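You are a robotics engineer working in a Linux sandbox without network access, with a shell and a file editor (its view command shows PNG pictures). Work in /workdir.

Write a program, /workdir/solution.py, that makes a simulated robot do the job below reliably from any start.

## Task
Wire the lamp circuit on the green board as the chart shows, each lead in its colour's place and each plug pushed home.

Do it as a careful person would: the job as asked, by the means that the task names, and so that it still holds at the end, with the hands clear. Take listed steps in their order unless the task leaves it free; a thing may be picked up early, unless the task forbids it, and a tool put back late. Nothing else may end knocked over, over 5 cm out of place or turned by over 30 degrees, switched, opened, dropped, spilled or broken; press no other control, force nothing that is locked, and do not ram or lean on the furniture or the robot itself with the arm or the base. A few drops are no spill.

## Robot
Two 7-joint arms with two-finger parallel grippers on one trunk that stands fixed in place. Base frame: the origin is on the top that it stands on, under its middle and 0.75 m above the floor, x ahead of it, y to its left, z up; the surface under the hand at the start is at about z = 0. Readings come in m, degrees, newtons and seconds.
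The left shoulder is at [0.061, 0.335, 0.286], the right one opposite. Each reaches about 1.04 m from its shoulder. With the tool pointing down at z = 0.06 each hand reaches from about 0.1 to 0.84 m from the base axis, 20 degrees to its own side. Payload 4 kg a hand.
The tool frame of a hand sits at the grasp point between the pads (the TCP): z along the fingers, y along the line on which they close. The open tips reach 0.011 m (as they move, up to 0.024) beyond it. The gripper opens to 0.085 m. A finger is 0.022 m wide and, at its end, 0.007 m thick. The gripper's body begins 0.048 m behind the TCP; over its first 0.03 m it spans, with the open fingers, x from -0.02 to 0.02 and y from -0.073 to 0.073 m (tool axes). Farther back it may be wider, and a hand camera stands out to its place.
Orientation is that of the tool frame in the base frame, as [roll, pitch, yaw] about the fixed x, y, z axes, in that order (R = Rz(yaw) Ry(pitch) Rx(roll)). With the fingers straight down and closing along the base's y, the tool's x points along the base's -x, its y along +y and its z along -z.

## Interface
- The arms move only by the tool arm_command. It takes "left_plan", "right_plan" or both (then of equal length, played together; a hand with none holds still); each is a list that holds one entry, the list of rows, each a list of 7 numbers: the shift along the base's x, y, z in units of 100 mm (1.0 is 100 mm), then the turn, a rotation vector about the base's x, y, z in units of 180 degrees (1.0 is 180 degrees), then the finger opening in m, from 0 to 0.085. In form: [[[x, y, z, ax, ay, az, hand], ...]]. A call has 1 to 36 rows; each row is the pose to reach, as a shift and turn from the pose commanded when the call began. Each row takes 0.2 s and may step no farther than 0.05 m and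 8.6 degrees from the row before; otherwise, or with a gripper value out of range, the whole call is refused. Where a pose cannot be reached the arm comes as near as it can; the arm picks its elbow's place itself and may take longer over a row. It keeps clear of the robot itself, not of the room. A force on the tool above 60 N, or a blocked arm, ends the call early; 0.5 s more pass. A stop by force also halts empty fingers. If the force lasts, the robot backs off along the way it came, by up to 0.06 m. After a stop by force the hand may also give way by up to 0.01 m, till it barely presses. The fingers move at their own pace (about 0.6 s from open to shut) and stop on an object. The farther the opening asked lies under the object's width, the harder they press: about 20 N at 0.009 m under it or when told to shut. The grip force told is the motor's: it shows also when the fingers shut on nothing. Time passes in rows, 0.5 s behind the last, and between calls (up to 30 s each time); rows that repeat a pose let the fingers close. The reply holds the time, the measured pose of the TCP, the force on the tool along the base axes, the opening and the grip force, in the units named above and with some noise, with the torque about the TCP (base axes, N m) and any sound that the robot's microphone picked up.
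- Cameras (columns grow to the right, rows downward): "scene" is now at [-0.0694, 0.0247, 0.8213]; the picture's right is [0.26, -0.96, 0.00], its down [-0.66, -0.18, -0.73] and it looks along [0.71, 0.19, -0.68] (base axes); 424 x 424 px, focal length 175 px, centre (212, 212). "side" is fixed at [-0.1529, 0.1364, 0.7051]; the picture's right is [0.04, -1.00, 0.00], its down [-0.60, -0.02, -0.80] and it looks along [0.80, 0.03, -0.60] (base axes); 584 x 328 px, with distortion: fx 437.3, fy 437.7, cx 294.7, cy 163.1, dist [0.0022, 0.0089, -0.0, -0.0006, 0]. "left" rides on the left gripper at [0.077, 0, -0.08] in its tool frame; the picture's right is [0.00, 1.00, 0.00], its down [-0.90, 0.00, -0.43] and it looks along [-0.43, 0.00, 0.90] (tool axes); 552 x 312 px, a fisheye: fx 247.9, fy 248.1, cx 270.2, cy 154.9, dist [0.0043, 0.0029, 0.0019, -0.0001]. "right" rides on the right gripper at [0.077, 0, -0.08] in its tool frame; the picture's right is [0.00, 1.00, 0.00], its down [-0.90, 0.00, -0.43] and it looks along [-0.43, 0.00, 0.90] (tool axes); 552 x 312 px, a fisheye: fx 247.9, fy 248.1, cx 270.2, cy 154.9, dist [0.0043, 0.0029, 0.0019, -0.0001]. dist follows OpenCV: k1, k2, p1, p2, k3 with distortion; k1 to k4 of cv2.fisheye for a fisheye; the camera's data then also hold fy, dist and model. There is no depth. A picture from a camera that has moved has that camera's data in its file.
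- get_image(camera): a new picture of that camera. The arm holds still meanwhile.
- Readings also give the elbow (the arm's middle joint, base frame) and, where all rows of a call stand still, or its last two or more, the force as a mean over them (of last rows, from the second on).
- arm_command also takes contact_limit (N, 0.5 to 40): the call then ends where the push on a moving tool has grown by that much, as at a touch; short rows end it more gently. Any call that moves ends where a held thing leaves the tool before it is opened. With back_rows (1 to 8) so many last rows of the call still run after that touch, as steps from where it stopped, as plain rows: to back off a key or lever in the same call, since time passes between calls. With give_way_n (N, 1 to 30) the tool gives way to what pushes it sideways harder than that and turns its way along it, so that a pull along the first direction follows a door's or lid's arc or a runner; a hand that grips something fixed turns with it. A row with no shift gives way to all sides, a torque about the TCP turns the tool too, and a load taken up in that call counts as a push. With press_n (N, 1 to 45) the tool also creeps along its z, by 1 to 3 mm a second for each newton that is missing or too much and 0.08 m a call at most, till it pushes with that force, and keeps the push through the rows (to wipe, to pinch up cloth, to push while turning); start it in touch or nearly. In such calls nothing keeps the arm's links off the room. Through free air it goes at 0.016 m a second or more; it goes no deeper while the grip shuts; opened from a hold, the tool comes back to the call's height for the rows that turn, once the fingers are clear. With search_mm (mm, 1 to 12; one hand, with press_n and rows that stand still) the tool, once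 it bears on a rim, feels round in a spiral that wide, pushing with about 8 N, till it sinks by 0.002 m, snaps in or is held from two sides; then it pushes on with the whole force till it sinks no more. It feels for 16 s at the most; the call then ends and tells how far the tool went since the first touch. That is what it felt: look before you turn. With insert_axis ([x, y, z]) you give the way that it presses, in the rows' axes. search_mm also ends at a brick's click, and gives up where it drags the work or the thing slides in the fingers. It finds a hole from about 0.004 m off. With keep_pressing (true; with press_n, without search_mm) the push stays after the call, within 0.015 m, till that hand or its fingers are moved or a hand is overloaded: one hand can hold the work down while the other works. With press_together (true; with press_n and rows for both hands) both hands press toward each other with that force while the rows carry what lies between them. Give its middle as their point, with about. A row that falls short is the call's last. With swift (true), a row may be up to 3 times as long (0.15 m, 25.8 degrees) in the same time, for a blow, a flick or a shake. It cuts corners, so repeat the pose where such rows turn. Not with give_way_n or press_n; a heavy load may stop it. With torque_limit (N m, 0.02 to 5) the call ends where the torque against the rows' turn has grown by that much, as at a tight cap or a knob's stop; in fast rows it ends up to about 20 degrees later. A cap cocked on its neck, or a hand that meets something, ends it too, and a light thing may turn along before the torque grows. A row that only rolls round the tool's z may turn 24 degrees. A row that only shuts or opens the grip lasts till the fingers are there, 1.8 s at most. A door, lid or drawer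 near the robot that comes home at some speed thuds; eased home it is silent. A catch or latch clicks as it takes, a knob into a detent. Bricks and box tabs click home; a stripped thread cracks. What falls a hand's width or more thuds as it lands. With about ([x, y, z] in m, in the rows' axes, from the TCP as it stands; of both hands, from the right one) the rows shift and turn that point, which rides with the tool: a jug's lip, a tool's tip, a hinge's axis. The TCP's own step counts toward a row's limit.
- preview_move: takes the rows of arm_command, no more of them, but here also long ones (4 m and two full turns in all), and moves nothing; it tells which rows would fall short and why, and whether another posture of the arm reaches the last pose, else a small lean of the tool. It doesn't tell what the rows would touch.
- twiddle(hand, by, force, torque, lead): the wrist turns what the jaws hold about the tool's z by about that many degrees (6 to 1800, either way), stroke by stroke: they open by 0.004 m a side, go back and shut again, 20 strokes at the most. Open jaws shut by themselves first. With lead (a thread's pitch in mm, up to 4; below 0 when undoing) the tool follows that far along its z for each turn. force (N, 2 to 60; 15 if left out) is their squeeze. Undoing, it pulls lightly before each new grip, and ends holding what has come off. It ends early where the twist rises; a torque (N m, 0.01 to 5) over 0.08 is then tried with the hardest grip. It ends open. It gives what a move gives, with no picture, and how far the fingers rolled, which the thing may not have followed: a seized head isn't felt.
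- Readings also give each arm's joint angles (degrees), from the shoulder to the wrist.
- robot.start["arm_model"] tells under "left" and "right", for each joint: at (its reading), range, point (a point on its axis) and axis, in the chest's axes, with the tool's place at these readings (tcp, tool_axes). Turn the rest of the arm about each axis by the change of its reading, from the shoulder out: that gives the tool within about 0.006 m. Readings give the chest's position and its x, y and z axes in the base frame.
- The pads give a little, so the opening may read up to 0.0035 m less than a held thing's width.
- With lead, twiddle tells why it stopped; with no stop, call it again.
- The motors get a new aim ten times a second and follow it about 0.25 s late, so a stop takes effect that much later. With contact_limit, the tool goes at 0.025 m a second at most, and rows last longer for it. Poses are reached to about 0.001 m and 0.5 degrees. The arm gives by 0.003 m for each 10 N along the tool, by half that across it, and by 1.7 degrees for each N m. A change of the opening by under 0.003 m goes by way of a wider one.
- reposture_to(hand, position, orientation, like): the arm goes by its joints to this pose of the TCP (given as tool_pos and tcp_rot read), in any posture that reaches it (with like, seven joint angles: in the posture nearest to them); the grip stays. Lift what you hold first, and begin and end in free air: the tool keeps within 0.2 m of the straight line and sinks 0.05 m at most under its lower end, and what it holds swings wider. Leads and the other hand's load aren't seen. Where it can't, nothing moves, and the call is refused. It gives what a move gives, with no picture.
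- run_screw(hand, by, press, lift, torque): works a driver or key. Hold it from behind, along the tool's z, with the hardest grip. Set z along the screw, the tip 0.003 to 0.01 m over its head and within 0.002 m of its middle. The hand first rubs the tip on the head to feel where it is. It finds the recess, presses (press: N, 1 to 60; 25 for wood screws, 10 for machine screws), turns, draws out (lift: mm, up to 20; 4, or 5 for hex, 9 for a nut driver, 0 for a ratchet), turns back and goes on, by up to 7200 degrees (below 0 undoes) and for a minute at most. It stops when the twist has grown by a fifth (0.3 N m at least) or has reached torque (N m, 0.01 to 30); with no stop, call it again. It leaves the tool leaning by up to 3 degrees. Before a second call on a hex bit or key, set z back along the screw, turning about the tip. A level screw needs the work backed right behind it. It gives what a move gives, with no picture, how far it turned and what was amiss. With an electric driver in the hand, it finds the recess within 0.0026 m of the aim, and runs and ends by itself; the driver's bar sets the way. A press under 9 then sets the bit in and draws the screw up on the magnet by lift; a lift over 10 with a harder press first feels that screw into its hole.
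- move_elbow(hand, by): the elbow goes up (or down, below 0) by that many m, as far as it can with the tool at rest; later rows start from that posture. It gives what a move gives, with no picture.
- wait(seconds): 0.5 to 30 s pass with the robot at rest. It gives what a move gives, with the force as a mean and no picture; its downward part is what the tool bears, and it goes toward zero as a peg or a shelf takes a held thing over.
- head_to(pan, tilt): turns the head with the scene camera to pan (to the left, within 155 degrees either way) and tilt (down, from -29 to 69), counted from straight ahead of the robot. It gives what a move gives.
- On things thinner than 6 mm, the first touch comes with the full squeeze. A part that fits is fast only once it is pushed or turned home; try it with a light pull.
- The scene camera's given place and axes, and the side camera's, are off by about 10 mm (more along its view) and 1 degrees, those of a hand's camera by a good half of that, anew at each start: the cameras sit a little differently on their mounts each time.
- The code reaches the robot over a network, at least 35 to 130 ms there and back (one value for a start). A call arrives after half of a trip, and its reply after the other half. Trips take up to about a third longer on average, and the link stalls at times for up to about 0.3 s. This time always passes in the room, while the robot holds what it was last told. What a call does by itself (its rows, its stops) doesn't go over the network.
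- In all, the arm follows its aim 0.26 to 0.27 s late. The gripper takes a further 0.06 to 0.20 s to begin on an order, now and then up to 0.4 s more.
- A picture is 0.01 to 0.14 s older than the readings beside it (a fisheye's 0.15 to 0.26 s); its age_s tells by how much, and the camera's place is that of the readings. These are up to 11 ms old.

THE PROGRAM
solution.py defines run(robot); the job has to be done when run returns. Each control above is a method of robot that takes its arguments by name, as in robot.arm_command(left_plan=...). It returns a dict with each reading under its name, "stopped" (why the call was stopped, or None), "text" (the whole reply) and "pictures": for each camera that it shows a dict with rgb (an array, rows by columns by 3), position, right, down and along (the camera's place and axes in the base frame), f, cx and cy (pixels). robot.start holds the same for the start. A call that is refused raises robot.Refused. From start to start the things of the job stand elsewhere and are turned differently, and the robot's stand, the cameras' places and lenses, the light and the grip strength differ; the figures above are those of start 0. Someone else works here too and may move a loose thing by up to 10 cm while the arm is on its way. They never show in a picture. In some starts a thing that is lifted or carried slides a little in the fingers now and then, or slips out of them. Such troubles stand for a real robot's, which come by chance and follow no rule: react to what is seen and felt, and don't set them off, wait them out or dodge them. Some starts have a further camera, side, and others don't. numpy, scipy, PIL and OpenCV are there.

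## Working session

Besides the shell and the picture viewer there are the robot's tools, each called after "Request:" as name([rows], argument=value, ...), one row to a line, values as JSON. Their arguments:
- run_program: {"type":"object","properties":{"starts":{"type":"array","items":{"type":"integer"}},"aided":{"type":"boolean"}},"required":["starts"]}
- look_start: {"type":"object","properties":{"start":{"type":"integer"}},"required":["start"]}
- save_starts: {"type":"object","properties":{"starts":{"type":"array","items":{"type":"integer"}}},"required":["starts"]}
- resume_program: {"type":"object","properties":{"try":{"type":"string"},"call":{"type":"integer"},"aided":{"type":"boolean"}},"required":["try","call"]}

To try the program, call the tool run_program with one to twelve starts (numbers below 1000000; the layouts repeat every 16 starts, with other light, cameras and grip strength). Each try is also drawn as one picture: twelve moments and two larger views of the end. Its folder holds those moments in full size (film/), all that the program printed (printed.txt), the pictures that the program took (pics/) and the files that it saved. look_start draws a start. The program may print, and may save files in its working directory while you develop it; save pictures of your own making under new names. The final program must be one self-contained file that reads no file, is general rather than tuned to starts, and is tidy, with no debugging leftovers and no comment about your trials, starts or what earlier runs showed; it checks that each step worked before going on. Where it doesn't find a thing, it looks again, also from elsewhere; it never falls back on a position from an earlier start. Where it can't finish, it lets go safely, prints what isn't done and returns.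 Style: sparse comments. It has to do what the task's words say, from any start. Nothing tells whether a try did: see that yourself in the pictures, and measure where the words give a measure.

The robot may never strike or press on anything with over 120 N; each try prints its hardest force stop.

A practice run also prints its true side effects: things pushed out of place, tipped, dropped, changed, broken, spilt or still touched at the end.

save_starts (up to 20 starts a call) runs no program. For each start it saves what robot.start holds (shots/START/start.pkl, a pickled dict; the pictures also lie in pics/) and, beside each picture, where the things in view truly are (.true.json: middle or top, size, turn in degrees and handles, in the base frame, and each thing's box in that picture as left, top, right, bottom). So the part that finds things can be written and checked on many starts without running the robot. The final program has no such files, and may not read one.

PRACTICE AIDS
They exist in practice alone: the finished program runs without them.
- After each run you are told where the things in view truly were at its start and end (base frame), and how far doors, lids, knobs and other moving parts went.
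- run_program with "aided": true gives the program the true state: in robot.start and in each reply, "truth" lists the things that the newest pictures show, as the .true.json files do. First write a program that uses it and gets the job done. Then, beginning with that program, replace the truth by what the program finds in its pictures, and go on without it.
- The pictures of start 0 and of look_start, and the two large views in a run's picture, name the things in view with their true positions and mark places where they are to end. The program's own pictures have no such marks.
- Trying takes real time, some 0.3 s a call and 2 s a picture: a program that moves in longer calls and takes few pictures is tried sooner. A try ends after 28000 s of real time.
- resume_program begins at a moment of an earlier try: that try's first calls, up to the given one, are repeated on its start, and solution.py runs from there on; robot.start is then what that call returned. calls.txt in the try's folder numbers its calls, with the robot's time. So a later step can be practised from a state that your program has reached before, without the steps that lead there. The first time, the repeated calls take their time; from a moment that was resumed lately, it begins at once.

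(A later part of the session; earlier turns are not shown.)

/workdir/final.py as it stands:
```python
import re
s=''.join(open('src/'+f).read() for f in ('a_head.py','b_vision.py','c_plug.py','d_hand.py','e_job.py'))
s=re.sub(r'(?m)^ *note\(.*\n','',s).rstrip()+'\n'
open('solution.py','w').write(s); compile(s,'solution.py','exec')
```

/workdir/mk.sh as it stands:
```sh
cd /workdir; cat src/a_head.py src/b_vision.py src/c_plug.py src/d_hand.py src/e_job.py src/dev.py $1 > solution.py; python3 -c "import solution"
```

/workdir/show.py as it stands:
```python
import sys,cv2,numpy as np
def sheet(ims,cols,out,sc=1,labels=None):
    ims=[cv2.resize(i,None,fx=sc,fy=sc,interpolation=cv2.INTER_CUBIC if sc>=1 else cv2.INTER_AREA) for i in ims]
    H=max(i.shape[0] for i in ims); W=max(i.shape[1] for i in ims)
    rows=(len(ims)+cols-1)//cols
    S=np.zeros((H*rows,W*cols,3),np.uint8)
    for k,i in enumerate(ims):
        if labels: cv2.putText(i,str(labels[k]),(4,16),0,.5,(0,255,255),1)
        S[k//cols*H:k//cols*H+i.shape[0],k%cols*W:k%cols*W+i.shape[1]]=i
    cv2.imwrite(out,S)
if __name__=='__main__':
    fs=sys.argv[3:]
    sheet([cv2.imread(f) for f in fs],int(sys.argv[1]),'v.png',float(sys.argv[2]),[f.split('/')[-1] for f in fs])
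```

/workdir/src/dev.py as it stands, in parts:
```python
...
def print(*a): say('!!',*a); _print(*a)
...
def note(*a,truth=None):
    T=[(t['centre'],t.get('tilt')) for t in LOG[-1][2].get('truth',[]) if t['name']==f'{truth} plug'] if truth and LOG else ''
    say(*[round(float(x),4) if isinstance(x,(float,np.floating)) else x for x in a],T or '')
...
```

```bash
cd /workdir && cp solution.py solution_exp12.py && cat > solution.py <<'E'
def run(robot):
    print(robot.start['text'])
    robot.head_to(pan=-25, tilt=40)
    robot.get_image(camera='scene')
    robot.get_image(camera='right')
    r=robot.get_image(camera='left')
    print(robot.wait(seconds=1)['text'])
E
cat mkres.py; cat src/expr.py | head -50; grep -n "221" runs/022_start51/notes.txt | head -3 | cut -c1-420
```

```text
# build a resume harness: python3 mkres.py runs/X picindex 'python statements on job'
import sys,pickle,numpy as np,re
d,pic,code=sys.argv[1],int(sys.argv[2]),sys.argv[3]
n,cam,r,sn=pickle.load(open(d+'/log.pkl','rb'))[pic]
L=lambda x: None if x is None else [np.asarray(a).tolist() for a in x]
open('src/expr.py','w').write(f'''

def prepare(job):
    h=job.hand; h.mount=np.array({sn['mount'].tolist()}); h.seats=[np.array(s) for s in {sn.get('seats',[])}]; h.turn=working_turn(angles_of(h.tool.R)[0])
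    job.board=Frame(*{L(sn['board'])}); job.chart=Frame(*{L(sn['chart'])})
    h.ridge=job.chart.out([(x, 0.14, 0) for x in np.linspace(-CHART_HALF, CHART_HALF, 22)])
    held={L(sn['held'])}
    if held:
        job.held=Plug(*held); h.opening=0.0; job.side=h.turn
    job.filled=set({sorted(sn['filled'])}); job.home=set({sorted(sn['home'])}); job.snapped=set(job.home); job.wiring={sn['wiring']}; job.room={float(sn['room'])}
    h.look()
    if held: job.lay_pose=grasp_pose(Plug.pointing(job.board.out([0.1,-0.2,PLUG_R-BOARD_TOP]),job.board.R[:,0]),50)
    try:
        {code}
    except Trouble as t:
        print("Trying again", t); job.put_down()
Job.prepare=prepare
_Hand=Hand.__init__
def _h(s,robot,side):
    robot.start=dict(robot.start); robot.start.setdefault("arm_model",{pickle.load(open('shots/100/start.pkl','rb'))['arm_model']!r}); _Hand(s,robot,side)
Hand.__init__=_h
''')
print('call',n)


def prepare(job):
    h=job.hand; h.mount=np.array([0.0003185553782311993, 0.0007796911003439814, -0.0028576971728227992, 0.0011673274718926598, -0.0008987248679202482, 0.00031023889911530815]); h.turn=working_turn(angles_of(h.tool.R)[0])
    job.board=Frame(*[[0.5116022603746642, 0.41985521507347734, 0.032], [[0.6765352767029307, -0.7364102249266294, 0.0], [0.7364102249266294, 0.6765352767029307, 0.0], [0.0, 0.0, 1.0]]]); job.chart=Frame(*[[0.2637387966483962, 0.5721970740815713, 0.14570861043800548], [[0.5401426151221883, -0.4166911239427909, 0.7311733464481985], [0.8415733551135621, 0.2679518016403263, -0.46899479737050964], [-0.0004932462525420554, 0.8686600826704292, 0.4954083340872834]]])
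    h.ridge=job.chart.out([(x, 0.14, 0) for x in np.linspace(-CHART_HALF, CHART_HALF, 22)])
    held=None
    if held:
        job.held=Plug(*held); h.opening=0.0; job.side=h.turn
    job.filled=set(['B']); job.home=set(['B']); job.snapped=set(job.home); job.wiring={'-': 'blue', 'A': 'red', 'B': 'yellow', 'C': 'yellow', 'D': 'blue', '+': 'red'}; job.room=0.31614626615858865
    h.look()
    if held: job.lay_pose=grasp_pose(Plug.pointing(job.board.out([0.1,-0.2,PLUG_R-BOARD_TOP]),job.board.R[:,0]),50)
    try:
        trial(job,np.array([0.8101, 0.47  , 0.0249]),(-6.827219678039, 50.0))
    except Trouble as t:
        print("Trying again", t); job.put_down()
Job.prepare=prepare
_Hand=Hand.__init__
def _h(s,robot,side):
    robot.start=dict(robot.start); robot.start.setdefault("arm_model",{'left': {'at': [41.1, 14.27, 68.93, 102.04, -14.09, 73.29, -148.66], 'range': [[-175.0, 175.0], [-126.0, 126.0], [-175.0, 175.0], [2.0, 145.0], [-175.0, 175.0], [-117.0, 117.0], [-175.0, 175.0]], 'point': [[0.06, 0.33, -0.1283], [0.0635, 0.3341, 0.0], [0.1068, 0.3048, 0.2039], [0.1487, 0.2651, 0.4063], [0.3221, 0.3633, 0.3447], [0.4088, 0.4159, 0.3141], [0.409, 0.4152, 0.1466]], 'axis': [[0.0, 0.0, -1.0], [0.6574, 0.7535, 0.0], [0.1857, -0.1621, 0.9691], [-0.4451, 0.8654, 0.23], [0.818, 0.4975, -0.2888], [-0.5204, 0.8539, -0.0031], [0.0005, -0.0033, -1.0]], 'slides': [False, False, False, False, False, False, False], 'tcp': [0.409, 0.4147, 0.0046], 'tool_axes': [[-1.0, -0.0003, -0.0005], [-0.0003, 1.0, -0.0033], [0.0005, -0.0033, -1.0]]}, 'right': {'at': [48.07, 24.75, -0.97, 80.9, 0.42, 74.35, 130.95], 'range': [[-175.0, 175.0], [-126.0, 126.0], [-175.0, 175.0], [2.0, 145.0], [-175.0, 175.0], [-117.0, 117.0], [-175.0, 175.0]], 'point': [[0.06, -0.33, -0.1283], [0.064, -0.3336, 0.0], [0.1276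, -0.2723, 0.1911], [0.1817, -0.2026, 0.3822], [0.3084, -0.0468, 0.326], [0.3751, 0.0303, 0.2974], [0.375, 0.0305, 0.13]], 'axis': [[0.0, 0.0, 1.0], [-0.7439, 0.6683, 0.0], [-0.2798, -0.3115, -0.9081], [-0.754, 0.6568, 0.0071], [-0.631, -0.7274, 0.2697], [-0.7553, 0.6553, 0.0], [0.0, 0.0, 1.0]], 'slides': [False, False, False, False, False, False, False], 'tcp': [0.375, 0.0305, -0.0121], 'tool_axes': [[-1.0, -0.0001, 0.0], [-0.0001, 1.0, 0.0], [0.0, 0.0, -1.0]]}}); _Hand(s,robot,side)
Hand.__init__=_h

class Done(BaseException): pass
def trial(job,place,angles):
    h=job.hand; h.opening=0.03
    p0,r0,q0=h.read("tool_pos"),h.read("tcp_rot"),h.read("joint angles"); o0,a0=h.tool.o,h.angles[:2]
    for steps,pace in ((1,1),(1,0.3),(1,0.12),(4,1),(6,1),(6,0.3)):
        note("variant",steps,pace)
        for part in np.arange(1,steps+1)/steps:
            h.go((o0+part*(place+0.05*UP-o0),a0+part*(np.array(angles)-a0)),pace=pace)
        h.go((place+0.018*UP,angles),pace=0.5)
        h.go((o0+0.03*UP,a0))
        h.took(job.robot.reposture_to(hand="left",position=(p0+0.03*UP).tolist(),orientation=r0.tolist(),like=q0.tolist())); h.aim=h.read("tool_pos")
        h.go((o0,a0))
    raise Done
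_run0=_run
def _run(robot):
    try: _run0(robot)
    except Done: pass
38:   #24 71.5 arm_ l  [0.6461, 0.1905, 0.1051] [-132   38   18] F [1.38, 10.71, 9.72] w 0.0045 0.0 q [-26  74 -62  57  18  74 114] stopped in row 1 (left hand): the force on the tool passed its limit at 221 N (the reading {'stops so far': '1, the hardest at 221 N'}
40:   #25 72.9 arm_ l {'contact_limit': 8} [0.6262, 0.1795, 0.0868] [-132   39   16] F [-0.22, -0.08, -0.15] w 0.0047 0.0 q [-26  75 -61  60  18  73 113]  {'stops so far': '1, the hardest at 221 N'}
41:   #26 79.1 arm_ l  [0.6262, 0.1795, 0.0868] [-132   39   16] F [-0.01, 0.02, -0.04] w 0.0054 0.0 q [-26  75 -61  60  18  73 113]  {'stops so far': '1, the hardest at 221 N'}
```

Request:
resume_program(try="043_start248", call=34, aided=true)

```text
start 248: the program ran to its end; ended at 106 s after 5 calls; force stops 1, the hardest at 407 N; side effects: lc yellow plug b is still touched; picture: runs/044_start248/film.png
truly, at the start (base frame, m): red lead middle [0.728, 0.287, 0.003]; red plug middle [0.581, 0.134, 0.006], turned -79.0 degrees; red plug middle [0.875, 0.44, 0.006], turned -83.0 degrees; yellow lead middle [0.58, 0.321, 0.004]; yellow plug middle [0.388, 0.231, 0.006], turned -117.0 degrees; yellow plug middle [0.765, 0.421, 0.006], turned 130.0 degrees; blue lead middle [0.648, 0.413, 0.003]; blue plug middle [0.537, 0.236, 0.006], turned -70.0 degrees; blue plug middle [0.758, 0.591, 0.006], turned -62.0 degrees; wiring chart middle [0.293, 0.557, 0.133], turned 43.0 degrees; slide switch middle [0.505, 0.473, 0.044], slid to 0.0 (shut 0.0, open 0.014); circuit board middle [0.534, 0.465, 0.033], turned 51.0 degrees
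truly, at the end (base frame, m): red lead middle [0.728, 0.287, 0.003]; red plug middle [0.581, 0.134, 0.006], turned -79.0 degrees; red plug middle [0.875, 0.44, 0.006], turned -83.0 degrees; yellow lead middle [0.619, 0.332, 0.016]; yellow plug middle [0.542, 0.175, 0.023], turned -60.0 degrees; yellow plug middle [0.764, 0.474, 0.006], turned 137.0 degrees; blue lead middle [0.649, 0.412, 0.003]; blue plug middle [0.539, 0.234, 0.007], turned 136.0 degrees; blue plug middle [0.758, 0.591, 0.006], turned -48.0 degrees; circuit board middle [0.535, 0.464, 0.033], turned 52.0 degrees; wiring chart middle [0.293, 0.557, 0.133], turned 43.0 degrees
truly, parts that move: slide switch slides from 0 (shut) to 14 (open) mm: 0 at the start, 0 to 0 on the way, 0 at the end
time: 102.2
left_tool_pos: [0.5483, 0.1923, 0.0423]
left_tcp_rot: [179.8, -45.2, -108.0]
left_wrist_force: [0.1, -0.4, -0.5]
left_torque: [-0.08, 0.08, -0.02]
left_grip_width: 0.0127
left_finger_force: 37.1
left_joint angles: [-10.1, 59.2, -5.1, 81.3, -39.2, 67.5, 139.4]
left_elbow: [0.4142, 0.4001, 0.5003]
right_tool_pos: [0.4494, -0.2914, 0.4841]
right_tcp_rot: [166.0, 13.8, 172.8]
right_wrist_force: [-20.0, -7.0, 1.4]
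right_torque: [0.38, -1.61, -0.34]
right_grip_width: 0.0
right_finger_force: 0.0
right_joint angles: [-62.4, 34.1, -114.0, 75.5, 34.6, 95.8, 135.1]
right_elbow: [0.1541, -0.5378, 0.6392]
left joints allow a turn about the tool's z of: [110.0, -330.0]
chest position: [0.0001, 0.0001, 0.2857]
chest axes: [[1.0, 0.0003, -0.0002], [-0.0003, 1.0, -0.0007], [0.0002, 0.0007, 1.0]]
head pan, tilt: [12.7, 44.8]
stops so far: 1, the hardest at 407 N
stopped in row 10 (right hand): the force on the tool passed its limit at 407 N (the readings are from after the stop); the commanded pose is now the measured one
time: 105.8
left_tool_pos: [0.5481, 0.192, 0.0426]
left_tcp_rot: [179.8, -45.2, -108.0]
left_wrist_force: [1.4, 0.1, 0.7]
left_mean force: [-0.06, 0.1, 0.02]
left_torque: [-0.03, -0.02, -0.03]
left_grip_width: 0.0127
left_finger_force: 37.1
left_joint angles: [-10.1, 59.2, -5.1, 81.3, -39.1, 67.5, 139.4]
left_elbow: [0.4142, 0.4001, 0.5003]
right_tool_pos: [0.4441, -0.3053, 0.5221]
right_tcp_rot: [163.0, 15.8, 168.6]
right_wrist_force: [-0.4, 0.1, 0.9]
right_mean force: [0.12, 0.14, 0.12]
right_torque: [0.03, -0.04, 0.02]
right_grip_width: 0.0
right_finger_force: 0.0
right_joint angles: [-65.8, 33.8, -118.9, 71.0, 35.1, 98.5, 133.4]
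right_elbow: [0.1409, -0.5479, 0.639]
chest position: [-0.0, -0.0001, 0.2857]
chest axes: [[1.0, 0.0, 0.0], [0.0, 1.0, 0.0], [0.0, 0.0, 1.0]]
head pan, tilt: [-25.1, 40.0]
stops so far: 1, the hardest at 407 N
```

```bash
cd /workdir && ls runs/044_start248/pics runs/044_start248/film && python3 show.py 2 1 $(ls runs/044_start248/pics/*.png | tail -3) runs/043_start248/film/02_73s.png; sed -n 28,42p runs/022_start51/notes.txt | cut -c1-260
```

```text
runs/044_start248/film:
00_0s.png
01_6s.png
02_35s.png
03_41s.png
04_47s.png
05_56s.png
06_73s.png
07_79s.png
08_85s.png
09_92s.png
10_104s.png
11_106s.png

runs/044_start248/pics:
049_scene.json
049_scene.png
050_right.json
050_right.png
051_left.json
051_left.png
  seen yellow 1.0 [-0.188 -0.164 -0.026] 169 
   #18 64.1 arm_ l  [0.4593, 0.2204, 0.0794] [-140   28    0] F [-0.17, 0.21, 0.27] w 0.0393 0.1 q [-29  61 -59  91  27  68 108]  
   #19 pic left 7
measured 1.0 1.0 [0.4477 0.1425 0.0075] 0.8742 
grasp (-0.3, array([0.462 , 0.1552, 0.0279]), (-138.22791076364038, 50.0), 0.023) True 
   #20 66.7 arm_ l  [0.4634, 0.1545, 0.0781] [-138   50    0] F [0.07, -0.06, -0.03] w 0.0227 0.1 q [-25  76 -61  75  16  80 112]  
   #21 68.5 arm_ l  [0.4621, 0.1552, 0.0455] [-138   50    0] F [0.03, 0.12, -0.07] w 0.0227 0.1 q [-25  78 -59  75  18  78 113]  
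   #22 pic left 8
again [-0.1732  0.43    0.0089] 1.0 
   #23 70.6 arm_ l  [0.4632, 0.1559, 0.0269] [-138   50    0] F [-0.51, 0.11, -0.01] w 0.0227 0.1 q [-25  81 -59  74  20  77 114]  
   #24 71.5 arm_ l  [0.6461, 0.1905, 0.1051] [-132   38   18] F [1.38, 10.71, 9.72] w 0.0045 0.0 q [-26  74 -62  57  18  74 114] stopped in row 1 (left hand): the force on the tool passed its limit at 221 N (the reading {'stops so far': '1, the hardest at 221 
!! Trying again: the fingers shut to 4 mm, not on the plug alone.
   #25 72.9 arm_ l {'contact_limit': 8} [0.6262, 0.1795, 0.0868] [-132   39   16] F [-0.22, -0.08, -0.15] w 0.0047 0.0 q [-26  75 -61  60  18  73 113]  {'stops so far': '1, the hardest at 221 N'}
   #26 79.1 arm_ l  [0.6262, 0.1795, 0.0868] [-132   39   16] F [-0.01, 0.02, -0.04] w 0.0054 0.0 q [-26  75 -61  60  18  73 113]  {'stops so far': '1, the hardest at 221 N'}
   #27 80.9 arm_ l  [0.6339, 0.2056, 0.1178] [-132   39   16] F [-0.1, 0.13, -0.05] w 0.0054 0.0 q [-27  74 -62  56  17  78 114]  {'stops so far': '1, the hardest at 221 N'}
```

View /workdir/v.png

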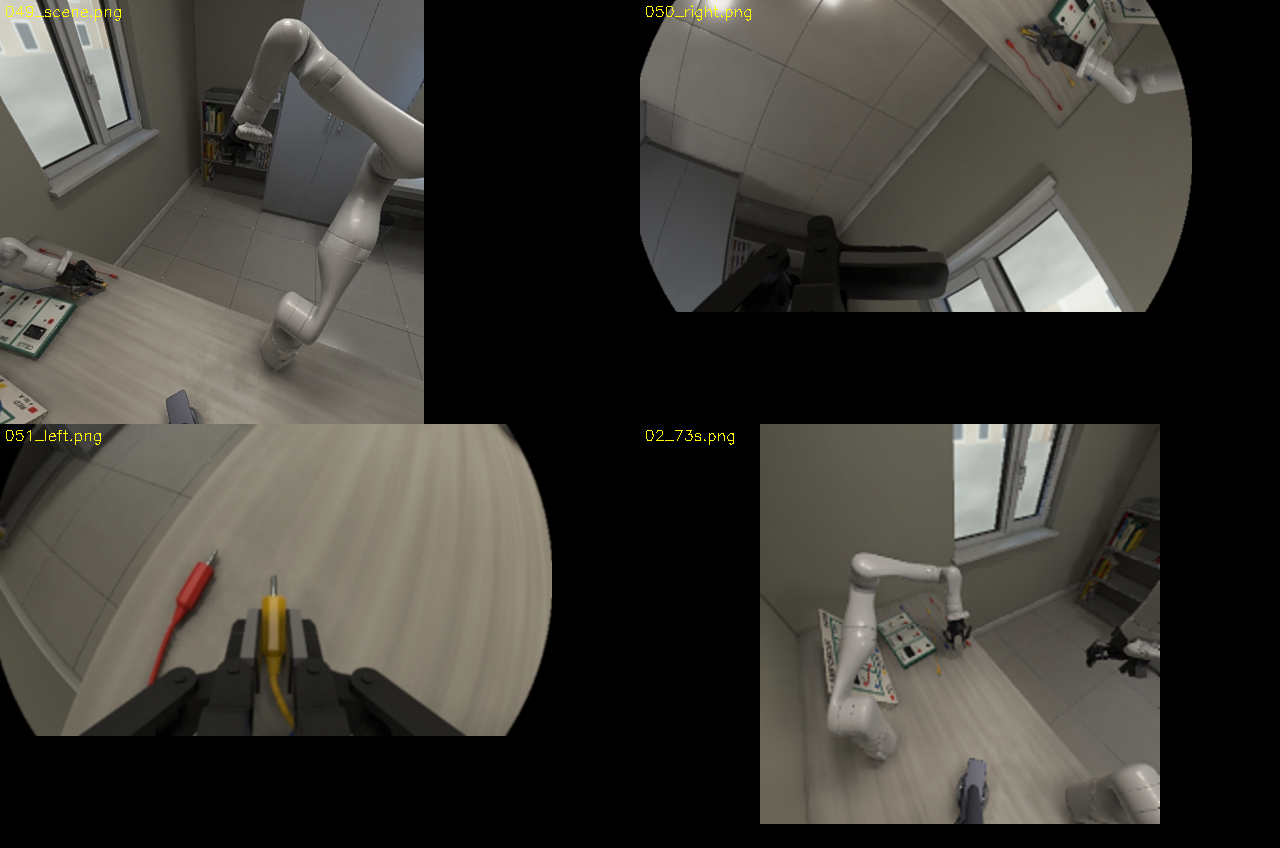

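```bash
cd /workdir && python3 mkres.py runs/043_start248 10 "job.caught['yellow']=-1; job.free_wire('yellow'); print(job.hand.reply['right_tool_pos'], job.hand.reply['right_grip_width']); raise SystemExit" && sed -i 's/raise SystemExit/raise KeyError/' src/expr.py && sh mk.sh src/expr.py
```

```text
call 33
```

Request:
resume_program(try="043_start248", call=33, aided=true)

```text
start 248: the program ran to its end; ended at 104 s after 3 calls; force stops 0; side effects: lc yellow plug b is still touched; picture: runs/045_start248/film.png
truly, at the start (base frame, m): red lead middle [0.728, 0.287, 0.003]; red plug middle [0.581, 0.134, 0.006], turned -79.0 degrees; red plug middle [0.875, 0.44, 0.006], turned -83.0 degrees; yellow lead middle [0.58, 0.321, 0.004]; yellow plug middle [0.388, 0.231, 0.006], turned -117.0 degrees; yellow plug middle [0.765, 0.421, 0.006], turned 130.0 degrees; blue lead middle [0.648, 0.413, 0.003]; blue plug middle [0.537, 0.236, 0.006], turned -70.0 degrees; blue plug middle [0.758, 0.591, 0.006], turned -62.0 degrees; wiring chart middle [0.293, 0.557, 0.133], turned 43.0 degrees; slide switch middle [0.505, 0.473, 0.044], slid to 0.0 (shut 0.0, open 0.014); circuit board middle [0.534, 0.465, 0.033], turned 51.0 degrees
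truly, at the end (base frame, m): red lead middle [0.728, 0.287, 0.003]; red plug middle [0.581, 0.134, 0.006], turned -79.0 degrees; red plug middle [0.875, 0.44, 0.006], turned -83.0 degrees; yellow lead middle [0.609, 0.328, 0.01]; yellow plug middle [0.565, 0.143, 0.025], turned -35.0 degrees; yellow plug middle [0.759, 0.44, 0.007], turned 101.0 degrees; blue lead middle [0.648, 0.412, 0.003]; blue plug middle [0.536, 0.235, 0.006], turned -40.0 degrees; blue plug middle [0.758, 0.591, 0.006], turned -54.0 degrees; circuit board middle [0.535, 0.464, 0.033], turned 52.0 degrees; slide switch middle [0.505, 0.472, 0.044], slid to 0.0 (shut 0.0, open 0.014)
truly, parts that move: slide switch slides from 0 (shut) to 14 (open) mm: 0 at the start, 0 to 0 on the way, 0 at the end
[0.3616, -0.3291, 0.2995] 0.0848
Traceback (most recent call last):
  File "solution.py", line 1420, in run
    try: _run(Spy(robot))
         ~~~~^^^^^^^^^^^^
  File "solution.py", line 1378, in run
    part()
    ~~~~^^
  File "solution.py", line 1348, in work
    self.prepare()
    ~~~~~~~~~~~~^^
  File "solution.py", line 1440, in prepare
    job.caught['yellow']=-1; job.free_wire('yellow'); print(job.hand.reply['right_tool_pos'], job.hand.reply['right_grip_width']); raise KeyError
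                                                                                                                                   ^^^^^^^^^^^^^^
KeyError
```

Request:
resume_program(try="043_start248", call=32, aided=true)

```text
start 248: the program ran to its end; ended at 104 s after 3 calls; force stops 0; side effects: lc yellow plug b is still touched; picture: runs/046_start248/film.png
truly, at the start (base frame, m): red lead middle [0.728, 0.287, 0.003]; red plug middle [0.581, 0.134, 0.006], turned -79.0 degrees; red plug middle [0.875, 0.44, 0.006], turned -83.0 degrees; yellow lead middle [0.58, 0.321, 0.004]; yellow plug middle [0.388, 0.231, 0.006], turned -117.0 degrees; yellow plug middle [0.765, 0.421, 0.006], turned 130.0 degrees; blue lead middle [0.648, 0.413, 0.003]; blue plug middle [0.537, 0.236, 0.006], turned -70.0 degrees; blue plug middle [0.758, 0.591, 0.006], turned -62.0 degrees; wiring chart middle [0.293, 0.557, 0.133], turned 43.0 degrees; slide switch middle [0.505, 0.473, 0.044], slid to 0.0 (shut 0.0, open 0.014); circuit board middle [0.534, 0.465, 0.033], turned 51.0 degrees
truly, at the end (base frame, m): red lead middle [0.728, 0.287, 0.003]; red plug middle [0.581, 0.134, 0.006], turned -79.0 degrees; red plug middle [0.875, 0.44, 0.006], turned -83.0 degrees; yellow lead middle [0.613, 0.309, 0.013]; yellow plug middle [0.565, 0.143, 0.025], turned -53.0 degrees; yellow plug middle [0.771, 0.413, 0.006], turned 116.0 degrees; blue lead middle [0.648, 0.412, 0.003]; blue plug middle [0.539, 0.231, 0.006], turned -82.0 degrees; blue plug middle [0.758, 0.591, 0.006], turned -51.0 degrees; circuit board middle [0.535, 0.464, 0.033], turned 52.0 degrees; slide switch middle [0.506, 0.472, 0.044], slid to -0.0 (shut 0.0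, open 0.014)
truly, parts that move: slide switch slides from 0 (shut) to 14 (open) mm: 0 at the start, 0 to 0 on the way, -0 at the end
[0.3616, -0.329, 0.2996] 0.0848
Traceback (most recent call last):
  File "solution.py", line 1420, in run
    try: _run(Spy(robot))
         ~~~~^^^^^^^^^^^^
  File "solution.py", line 1378, in run
    part()
    ~~~~^^
  File "solution.py", line 1348, in work
    self.prepare()
    ~~~~~~~~~~~~^^
  File "solution.py", line 1440, in prepare
    job.caught['yellow']=-1; job.free_wire('yellow'); print(job.hand.reply['right_tool_pos'], job.hand.reply['right_grip_width']); raise KeyError
                                                                                                                                   ^^^^^^^^^^^^^^
KeyError
```

```bash
cd /workdir && python3 final.py && awk 'length>120' solution.py | wc -l && grep -c "note(" solution.py; wc -l solution.py; python3 -m pyflakes solution.py 2>&1 | head; cp solution.py solution_clean_047.py
```

```text
0
0
1357 solution.py
python3.13: No module named pyflakes
```

Request:
run_program(starts=[252,253,254,255,256,257,258,259,260,261,262,263])

```text
start 252: the program ran to its end; ended at 409 s after 198 calls; force stops 0; side effects: none; picture: runs/047_start252/film.png
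truly, at the start (base frame, m): red lead middle [0.689, 0.262, 0.003]; red plug middle [0.543, 0.108, 0.006], turned -79.0 degrees; red plug middle [0.835, 0.415, 0.006], turned -82.0 degrees; yellow lead middle [0.614, 0.303, 0.003]; yellow plug middle [0.488, 0.133, 0.006], turned -96.0 degrees; yellow plug middle [0.741, 0.473, 0.006], turned -102.0 degrees; blue lead middle [0.472, 0.263, 0.003]; blue plug middle [0.317, 0.118, 0.006], turned -132.0 degrees; blue plug middle [0.627, 0.408, 0.006], turned -70.0 degrees; slide switch middle [0.409, 0.415, 0.044], slid to 0.0 (shut 0.0, open 0.014); wiring chart middle [0.273, 0.572, 0.133], turned 53.0 degrees; circuit board middle [0.437, 0.403, 0.033], turned 43.0 degrees
truly, at the end (base frame, m): red lead middle [0.367, 0.341, 0.081]; red plug middle [0.346, 0.301, 0.045], turned -140.0 degrees; red plug middle [0.452, 0.335, 0.045], turned 86.0 degrees; yellow lead middle [0.511, 0.467, 0.106]; yellow plug middle [0.496, 0.376, 0.045], turned -94.0 degrees; yellow plug middle [0.528, 0.42, 0.045], turned 120.0 degrees; blue lead middle [0.481, 0.377, 0.087]; blue plug middle [0.382, 0.264, 0.045], turned -95.0 degrees; blue plug middle [0.569, 0.459, 0.045], turned 105.0 degrees; slide switch middle [0.409, 0.415, 0.044], slid to 0.0 (shut 0.0, open 0.014); circuit board middle [0.437, 0.403, 0.033], turned 43.0 degrees
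truly, parts that move: slide switch slides from 0 (shut) to 14 (open) mm: 0 at the start, 0 to 0 on the way, 0 at the end
All six plugs are home.

start 253: the program ran to its end; ended at 490 s after 263 calls; force stops 0; side effects: none; picture: runs/047_start253/film.png
truly, at the start (base frame, m): red lead middle [0.58, 0.175, 0.003]; red plug middle [0.443, 0.013, 0.006], turned -64.0 degrees; red plug middle [0.718, 0.336, 0.006], turned -65.0 degrees; yellow lead middle [0.653, 0.2, 0.003]; yellow plug middle [0.516, 0.038, 0.006], turned -100.0 degrees; yellow plug middle [0.789, 0.362, 0.006], turned -105.0 degrees; blue lead middle [0.616, 0.249, 0.003]; blue plug middle [0.467, 0.098, 0.006], turned -130.0 degrees; blue plug middle [0.764, 0.401, 0.006], turned -67.0 degrees; wiring chart middle [0.348, 0.602, 0.133], turned 38.0 degrees; circuit board middle [0.538, 0.403, 0.033], turned 54.0 degrees
truly, at the end (base frame, m): red lead middle [0.519, 0.357, 0.144]; red plug middle [0.468, 0.287, 0.045], turned -94.0 degrees; red plug middle [0.566, 0.339, 0.045], turned 85.0 degrees; yellow lead middle [0.593, 0.476, 0.107]; yellow plug middle [0.601, 0.388, 0.045], turned -93.0 degrees; yellow plug middle [0.625, 0.437, 0.045], turned 161.0 degrees; blue lead middle [0.597, 0.382, 0.087]; blue plug middle [0.511, 0.256, 0.045], turned -95.0 degrees; blue plug middle [0.658, 0.483, 0.045], turned 111.0 degrees; slide switch middle [0.509, 0.41, 0.044], slid to 0.0 (shut 0.0, open 0.014); circuit board middle [0.538, 0.403, 0.033], turned 54.0 degrees
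truly, parts that move: slide switch slides from 0 (shut) to 14 (open) mm: 0 at the start, 0 to 0 on the way, 0 at the end
All six plugs are home.

start 254: the program ran to its end; ended at 553 s after 280 calls; force stops 0; side effects: none; picture: runs/047_start254/film.png
truly, at the start (base frame, m): red lead middle [0.636, 0.228, 0.003]; red plug middle [0.465, 0.104, 0.006], turned -89.0 degrees; red plug middle [0.808, 0.352, 0.006], turned -93.0 degrees; yellow lead middle [0.641, 0.427, 0.003]; yellow plug middle [0.503, 0.278, 0.006], turned -65.0 degrees; yellow plug middle [0.765, 0.591, 0.006], turned -71.0 degrees; blue lead middle [0.544, 0.377, 0.003]; blue plug middle [0.376, 0.248, 0.006], turned 123.0 degrees; blue plug middle [0.713, 0.504, 0.007], turned -139.0 degrees; slide switch middle [0.485, 0.493, 0.044], slid to 0.0 (shut 0.0, open 0.014); wiring chart middle [0.297, 0.63, 0.133], turned 34.0 degrees; circuit board middle [0.513, 0.481, 0.033], turned 44.0 degrees
truly, at the end (base frame, m): red lead middle [0.444, 0.453, 0.109]; red plug middle [0.424, 0.379, 0.045], turned -49.0 degrees; red plug middle [0.53, 0.414, 0.045], turned 84.0 degrees; yellow lead middle [0.62, 0.472, 0.048]; yellow plug middle [0.573, 0.456, 0.045], turned 84.0 degrees; yellow plug middle [0.604, 0.5, 0.045], turned 85.0 degrees; blue lead middle [0.548, 0.445, 0.085]; blue plug middle [0.461, 0.342, 0.045], turned -95.0 degrees; blue plug middle [0.645, 0.539, 0.045], turned 106.0 degrees; slide switch middle [0.485, 0.493, 0.044], slid to 0.0 (shut 0.0, open 0.014); circuit board middle [0.513, 0.481, 0.033], turned 44.0 degrees
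truly, parts that move: slide switch slides from 0 (shut) to 14 (open) mm: 0 at the start, 0 to 0 on the way, 0 at the end
All six plugs are home.

start 255: the program ran to its end; ended at 395 s after 203 calls; force stops 0; side effects: none; picture: runs/047_start255/film.png
truly, at the start (base frame, m): red lead middle [0.576, 0.253, 0.004]; red plug middle [0.409, 0.123, 0.006], turned -116.0 degrees; red plug middle [0.742, 0.384, 0.006], turned 170.0 degrees; yellow lead middle [0.668, 0.34, 0.003]; yellow plug middle [0.525, 0.185, 0.006], turned -84.0 degrees; yellow plug middle [0.807, 0.499, 0.006], turned -109.0 degrees; blue lead middle [0.527, 0.341, 0.003]; blue plug middle [0.346, 0.231, 0.006], turned 87.0 degrees; blue plug middle [0.708, 0.452, 0.006], turned -80.0 degrees; wiring chart middle [0.384, 0.649, 0.133], turned 44.0 degrees; slide switch middle [0.459, 0.458, 0.044], slid to -0.0 (shut 0.0, open 0.014); circuit board middle [0.487, 0.444, 0.033], turned 41.0 degrees
truly, at the end (base frame, m): red lead middle [0.424, 0.421, 0.117]; red plug middle [0.394, 0.346, 0.045], turned -95.0 degrees; red plug middle [0.501, 0.376, 0.045], turned 85.0 degrees; yellow lead middle [0.57, 0.506, 0.09]; yellow plug middle [0.546, 0.416, 0.045], turned -94.0 degrees; yellow plug middle [0.579, 0.458, 0.045], turned 120.0 degrees; blue lead middle [0.525, 0.413, 0.096]; blue plug middle [0.428, 0.307, 0.045], turned -94.0 degrees; blue plug middle [0.622, 0.496, 0.045], turned 56.0 degrees; slide switch middle [0.46, 0.457, 0.044], slid to 0.0 (shut 0.0, open 0.014); circuit board middle [0.487, 0.444, 0.033], turned 41.0 degrees
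truly, parts that move: slide switch slides from 0 (shut) to 14 (open) mm: -0 at the start, -0 to -0 on the way, 0 at the end
All six plugs are home.

start 256: the program ran to its end; ended at 412 s after 201 calls; force stops 0; side effects: none; picture: runs/047_start256/film.png
truly, at the start (base frame, m): red lead middle [0.683, 0.279, 0.003]; red plug middle [0.545, 0.118, 0.006], turned -76.0 degrees; red plug middle [0.822, 0.439, 0.006], turned -79.0 degrees; yellow lead middle [0.533, 0.177, 0.003]; yellow plug middle [0.396, 0.016, 0.006], turned -100.0 degrees; yellow plug middle [0.67, 0.339, 0.006], turned -106.0 degrees; blue lead middle [0.541, 0.29, 0.003]; blue plug middle [0.402, 0.13, 0.006], turned -126.0 degrees; blue plug middle [0.68, 0.45, 0.006], turned -64.0 degrees; wiring chart middle [0.237, 0.558, 0.133], turned 43.0 degrees; slide switch middle [0.412, 0.403, 0.044], slid to 0.0 (shut 0.0, open 0.014); circuit board middle [0.44, 0.39, 0.033], turned 42.0 degrees
truly, at the end (base frame, m): red lead middle [0.371, 0.332, 0.08]; red plug middle [0.349, 0.29, 0.045], turned -140.0 degrees; red plug middle [0.455, 0.323, 0.045], turned 85.0 degrees; yellow lead middle [0.497, 0.446, 0.116]; yellow plug middle [0.499, 0.363, 0.045], turned -95.0 degrees; yellow plug middle [0.531, 0.406, 0.045], turned 164.0 degrees; blue lead middle [0.484, 0.363, 0.089]; blue plug middle [0.384, 0.252, 0.045], turned -95.0 degrees; blue plug middle [0.574, 0.445, 0.045], turned 106.0 degrees; slide switch middle [0.412, 0.403, 0.044], slid to 0.0 (shut 0.0, open 0.014); circuit board middle [0.44, 0.39, 0.033], turned 42.0 degrees
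truly, parts that move: slide switch slides from 0 (shut) to 14 (open) mm: 0 at the start, 0 to 0 on the way, 0 at the end
All six plugs are home.

start 257: the program ran to its end; ended at 447 s after 231 calls; force stops 0; side effects: none; picture: runs/047_start257/film.png
truly, at the start (base frame, m): red lead middle [0.638, 0.263, 0.003]; red plug middle [0.484, 0.118, 0.006], turned -82.0 degrees; red plug middle [0.793, 0.408, 0.006], turned -86.0 degrees; yellow lead middle [0.68, 0.37, 0.003]; yellow plug middle [0.529, 0.222, 0.006], turned -105.0 degrees; yellow plug middle [0.832, 0.518, 0.006], turned -111.0 degrees; blue lead middle [0.573, 0.376, 0.003]; blue plug middle [0.423, 0.226, 0.006], turned -130.0 degrees; blue plug middle [0.723, 0.526, 0.006], turned -68.0 degrees; wiring chart middle [0.267, 0.562, 0.133], turned 44.0 degrees; slide switch middle [0.45, 0.454, 0.044], slid to 0.0 (shut 0.0, open 0.014); circuit board middle [0.478, 0.443, 0.033], turned 46.0 degrees
truly, at the end (base frame, m): red lead middle [0.416, 0.421, 0.095]; red plug middle [0.393, 0.338, 0.045], turned -94.0 degrees; red plug middle [0.497, 0.377, 0.045], turned 85.0 degrees; yellow lead middle [0.511, 0.501, 0.081]; yellow plug middle [0.539, 0.42, 0.045], turned -94.0 degrees; yellow plug middle [0.568, 0.465, 0.045], turned 86.0 degrees; blue lead middle [0.489, 0.433, 0.112]; blue plug middle [0.431, 0.302, 0.045], turned -5.0 degrees; blue plug middle [0.608, 0.506, 0.045], turned 105.0 degrees; slide switch middle [0.45, 0.454, 0.044], slid to 0.0 (shut 0.0, open 0.014); circuit board middle [0.478, 0.443, 0.033], turned 46.0 degrees
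truly, parts that move: slide switch slides from 0 (shut) to 14 (open) mm: 0 at the start, 0 to 0 on the way, 0 at the end
All six plugs are home.

start 258: the program ran to its end; ended at 393 s after 200 calls; force stops 0; side effects: none; picture: runs/047_start258/film.png
truly, at the start (base frame, m): red lead middle [0.601, 0.23, 0.003]; red plug middle [0.417, 0.124, 0.006], turned -158.0 degrees; red plug middle [0.785, 0.336, 0.006], turned 179.0 degrees; yellow lead middle [0.629, 0.259, 0.004]; yellow plug middle [0.483, 0.111, 0.006], turned 156.0 degrees; yellow plug middle [0.772, 0.412, 0.006], turned -58.0 degrees; blue lead middle [0.595, 0.325, 0.003]; blue plug middle [0.432, 0.191, 0.006], turned -136.0 degrees; blue plug middle [0.759, 0.46, 0.006], turned -74.0 degrees; wiring chart middle [0.295, 0.61, 0.133], turned 42.0 degrees; slide switch middle [0.515, 0.484, 0.044], slid to 0.0 (shut 0.0, open 0.014); circuit board middle [0.542, 0.471, 0.033], turned 41.0 degrees
truly, at the end (base frame, m): red lead middle [0.469, 0.443, 0.114]; red plug middle [0.448, 0.373, 0.045], turned -50.0 degrees; red plug middle [0.555, 0.402, 0.045], turned 86.0 degrees; yellow lead middle [0.65, 0.498, 0.134]; yellow plug middle [0.6, 0.442, 0.045], turned -95.0 degrees; yellow plug middle [0.634, 0.484, 0.045], turned -65.0 degrees; blue lead middle [0.594, 0.437, 0.085]; blue plug middle [0.482, 0.334, 0.045], turned -93.0 degrees; blue plug middle [0.677, 0.521, 0.045], turned 101.0 degrees; slide switch middle [0.515, 0.484, 0.044], slid to 0.0 (shut 0.0, open 0.014); circuit board middle [0.542, 0.471, 0.033], turned 41.0 degrees
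truly, parts that move: slide switch slides from 0 (shut) to 14 (open) mm: 0 at the start, 0 to 0 on the way, 0 at the end
All six plugs are home.

start 259: the program ran to its end; ended at 379 s after 192 calls; force stops 0; side effects: none; picture: runs/047_start259/film.png
truly, at the start (base frame, m): red lead middle [0.486, 0.184, 0.003]; red plug middle [0.304, 0.075, 0.006], turned -86.0 degrees; red plug middle [0.667, 0.293, 0.006], turned -125.0 degrees; yellow lead middle [0.605, 0.285, 0.003]; yellow plug middle [0.448, 0.143, 0.007], turned -135.0 degrees; yellow plug middle [0.761, 0.428, 0.006], turned 160.0 degrees; blue lead middle [0.538, 0.318, 0.003]; blue plug middle [0.401, 0.156, 0.006], turned -133.0 degrees; blue plug middle [0.674, 0.48, 0.006], turned -60.0 degrees; wiring chart middle [0.305, 0.608, 0.133], turned 40.0 degrees; slide switch middle [0.411, 0.401, 0.044], slid to 0.0 (shut 0.0, open 0.014); circuit board middle [0.44, 0.393, 0.033], turned 50.0 degrees
truly, at the end (base frame, m): red lead middle [0.381, 0.358, 0.118]; red plug middle [0.363, 0.281, 0.045], turned -50.0 degrees; red plug middle [0.464, 0.327, 0.045], turned 86.0 degrees; yellow lead middle [0.494, 0.459, 0.12]; yellow plug middle [0.502, 0.373, 0.045], turned -94.0 degrees; yellow plug middle [0.528, 0.421, 0.045], turned 168.0 degrees; blue lead middle [0.457, 0.378, 0.122]; blue plug middle [0.403, 0.248, 0.045], turned -6.0 degrees; blue plug middle [0.565, 0.465, 0.045], turned 110.0 degrees; slide switch middle [0.411, 0.401, 0.044], slid to 0.0 (shut 0.0, open 0.014); circuit board middle [0.44, 0.393, 0.033], turned 50.0 degrees
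truly, parts that move: slide switch slides from 0 (shut) to 14 (open) mm: 0 at the start, 0 to 0 on the way, 0 at the end
All six plugs are home.

start 260: the program ran to its end; ended at 429 s after 217 calls; force stops 0; side effects: none; picture: runs/047_start260/film.png
truly, at the start (base frame, m): red lead middle [0.573, 0.163, 0.003]; red plug middle [0.415, 0.022, 0.006], turned -83.0 degrees; red plug middle [0.731, 0.305, 0.006], turned -87.0 degrees; yellow lead middle [0.53, 0.261, 0.004]; yellow plug middle [0.35, 0.148, 0.006], turned 152.0 degrees; yellow plug middle [0.711, 0.37, 0.006], turned 126.0 degrees; blue lead middle [0.531, 0.258, 0.003]; blue plug middle [0.386, 0.104, 0.006], turned -150.0 degrees; blue plug middle [0.677, 0.412, 0.006], turned -66.0 degrees; slide switch middle [0.459, 0.406, 0.044], slid to 0.0 (shut 0.0, open 0.014); wiring chart middle [0.329, 0.585, 0.133], turned 41.0 degrees; circuit board middle [0.488, 0.396, 0.033], turned 48.0 degrees
truly, at the end (base frame, m): red lead middle [0.465, 0.376, 0.105]; red plug middle [0.405, 0.289, 0.045], turned -94.0 degrees; red plug middle [0.508, 0.33, 0.045], turned 85.0 degrees; yellow lead middle [0.544, 0.459, 0.103]; yellow plug middle [0.549, 0.374, 0.045], turned -94.0 degrees; yellow plug middle [0.577, 0.42, 0.045], turned 125.0 degrees; blue lead middle [0.534, 0.374, 0.088]; blue plug middle [0.444, 0.254, 0.045], turned -96.0 degrees; blue plug middle [0.616, 0.462, 0.045], turned 110.0 degrees; slide switch middle [0.459, 0.406, 0.044], slid to 0.0 (shut 0.0, open 0.014); circuit board middle [0.488, 0.396, 0.033], turned 48.0 degrees
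truly, parts that move: slide switch slides from 0 (shut) to 14 (open) mm: 0 at the start, 0 to 0 on the way, 0 at the end
All six plugs are home.

start 261: the program ran to its end; ended at 400 s after 198 calls; force stops 0; side effects: none; picture: runs/047_start261/film.png
truly, at the start (base frame, m): red lead middle [0.634, 0.231, 0.003]; red plug middle [0.475, 0.092, 0.006], turned -80.0 degrees; red plug middle [0.791, 0.372, 0.006], turned -79.0 degrees; yellow lead middle [0.563, 0.174, 0.004]; yellow plug middle [0.394, 0.047, 0.006], turned 158.0 degrees; yellow plug middle [0.741, 0.288, 0.006], turned -151.0 degrees; blue lead middle [0.533, 0.278, 0.003]; blue plug middle [0.376, 0.135, 0.006], turned -133.0 degrees; blue plug middle [0.69, 0.42, 0.006], turned -71.0 degrees; wiring chart middle [0.314, 0.586, 0.133], turned 50.0 degrees; slide switch middle [0.406, 0.39, 0.044], slid to 0.0 (shut 0.0, open 0.014); circuit board middle [0.435, 0.381, 0.033], turned 48.0 degrees
truly, at the end (base frame, m): red lead middle [0.379, 0.357, 0.1]; red plug middle [0.354, 0.272, 0.045], turned -95.0 degrees; red plug middle [0.456, 0.315, 0.045], turned 85.0 degrees; yellow lead middle [0.513, 0.451, 0.105]; yellow plug middle [0.496, 0.359, 0.045], turned -94.0 degrees; yellow plug middle [0.524, 0.405, 0.045], turned 125.0 degrees; blue lead middle [0.482, 0.36, 0.086]; blue plug middle [0.392, 0.237, 0.045], turned -96.0 degrees; blue plug middle [0.562, 0.448, 0.045], turned 110.0 degrees; slide switch middle [0.406, 0.39, 0.044], slid to 0.0 (shut 0.0, open 0.014); circuit board middle [0.435, 0.381, 0.033], turned 48.0 degrees
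truly, parts that move: slide switch slides from 0 (shut) to 14 (open) mm: 0 at the start, 0 to 0 on the way, 0 at the end
All six plugs are home.

start 262: the program ran to its end; ended at 434 s after 222 calls; force stops 0; side effects: none; picture: runs/047_start262/film.png
truly, at the start (base frame, m): red lead middle [0.663, 0.292, 0.003]; red plug middle [0.501, 0.155, 0.006], turned -85.0 degrees; red plug middle [0.826, 0.428, 0.006], turned -89.0 degrees; yellow lead middle [0.542, 0.215, 0.003]; yellow plug middle [0.389, 0.069, 0.006], turned -106.0 degrees; yellow plug middle [0.695, 0.362, 0.006], turned -112.0 degrees; blue lead middle [0.581, 0.294, 0.003]; blue plug middle [0.42, 0.156, 0.006], turned -134.0 degrees; blue plug middle [0.741, 0.433, 0.006], turned -72.0 degrees; wiring chart middle [0.29, 0.612, 0.133], turned 56.0 degrees; slide switch middle [0.424, 0.39, 0.044], slid to 0.0 (shut 0.0, open 0.014); circuit board middle [0.451, 0.377, 0.033], turned 41.0 degrees
truly, at the end (base frame, m): red lead middle [0.414, 0.36, 0.078]; red plug middle [0.357, 0.279, 0.045], turned 175.0 degrees; red plug middle [0.464, 0.309, 0.045], turned 85.0 degrees; yellow lead middle [0.506, 0.43, 0.119]; yellow plug middle [0.509, 0.348, 0.045], turned -95.0 degrees; yellow plug middle [0.543, 0.391, 0.045], turned 165.0 degrees; blue lead middle [0.467, 0.362, 0.12]; blue plug middle [0.392, 0.24, 0.045], turned -50.0 degrees; blue plug middle [0.586, 0.428, 0.045], turned 101.0 degrees; slide switch middle [0.424, 0.39, 0.044], slid to 0.0 (shut 0.0, open 0.014); circuit board middle [0.451, 0.377, 0.033], turned 41.0 degrees
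truly, parts that move: slide switch slides from 0 (shut) to 14 (open) mm: 0 at the start, 0 to 0 on the way, 0 at the end
All six plugs are home.

start 263: the program ran to its end; ended at 402 s after 205 calls; force stops 0; side effects: none; picture: runs/047_start263/film.png
truly, at the start (base frame, m): red lead middle [0.704, 0.313, 0.003]; red plug middle [0.556, 0.162, 0.006], turned -79.0 degrees; red plug middle [0.852, 0.465, 0.006], turned -83.0 degrees; yellow lead middle [0.643, 0.32, 0.003]; yellow plug middle [0.494, 0.17, 0.006], turned -104.0 degrees; yellow plug middle [0.792, 0.471, 0.006], turned -110.0 degrees; blue lead middle [0.563, 0.292, 0.003]; blue plug middle [0.408, 0.147, 0.006], turned -132.0 degrees; blue plug middle [0.718, 0.436, 0.006], turned -70.0 degrees; wiring chart middle [0.253, 0.556, 0.133], turned 48.0 degrees; slide switch middle [0.509, 0.46, 0.044], slid to 0.0 (shut 0.0, open 0.014); circuit board middle [0.537, 0.448, 0.033], turned 43.0 degrees
truly, at the end (base frame, m): red lead middle [0.477, 0.427, 0.106]; red plug middle [0.447, 0.347, 0.045], turned -95.0 degrees; red plug middle [0.552, 0.38, 0.045], turned 85.0 degrees; yellow lead middle [0.57, 0.501, 0.08]; yellow plug middle [0.596, 0.421, 0.045], turned -94.0 degrees; yellow plug middle [0.628, 0.464, 0.045], turned 85.0 degrees; blue lead middle [0.581, 0.421, 0.087]; blue plug middle [0.482, 0.309, 0.045], turned -95.0 degrees; blue plug middle [0.67, 0.503, 0.045], turned 105.0 degrees; slide switch middle [0.509, 0.46, 0.044], slid to 0.0 (shut 0.0, open 0.014); circuit board middle [0.537, 0.448, 0.033], turned 43.0 degrees
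truly, parts that move: slide switch slides from 0 (shut) to 14 (open) mm: 0 at the start, 0 to 0 on the way, 0 at the end
All six plugs are home.
```

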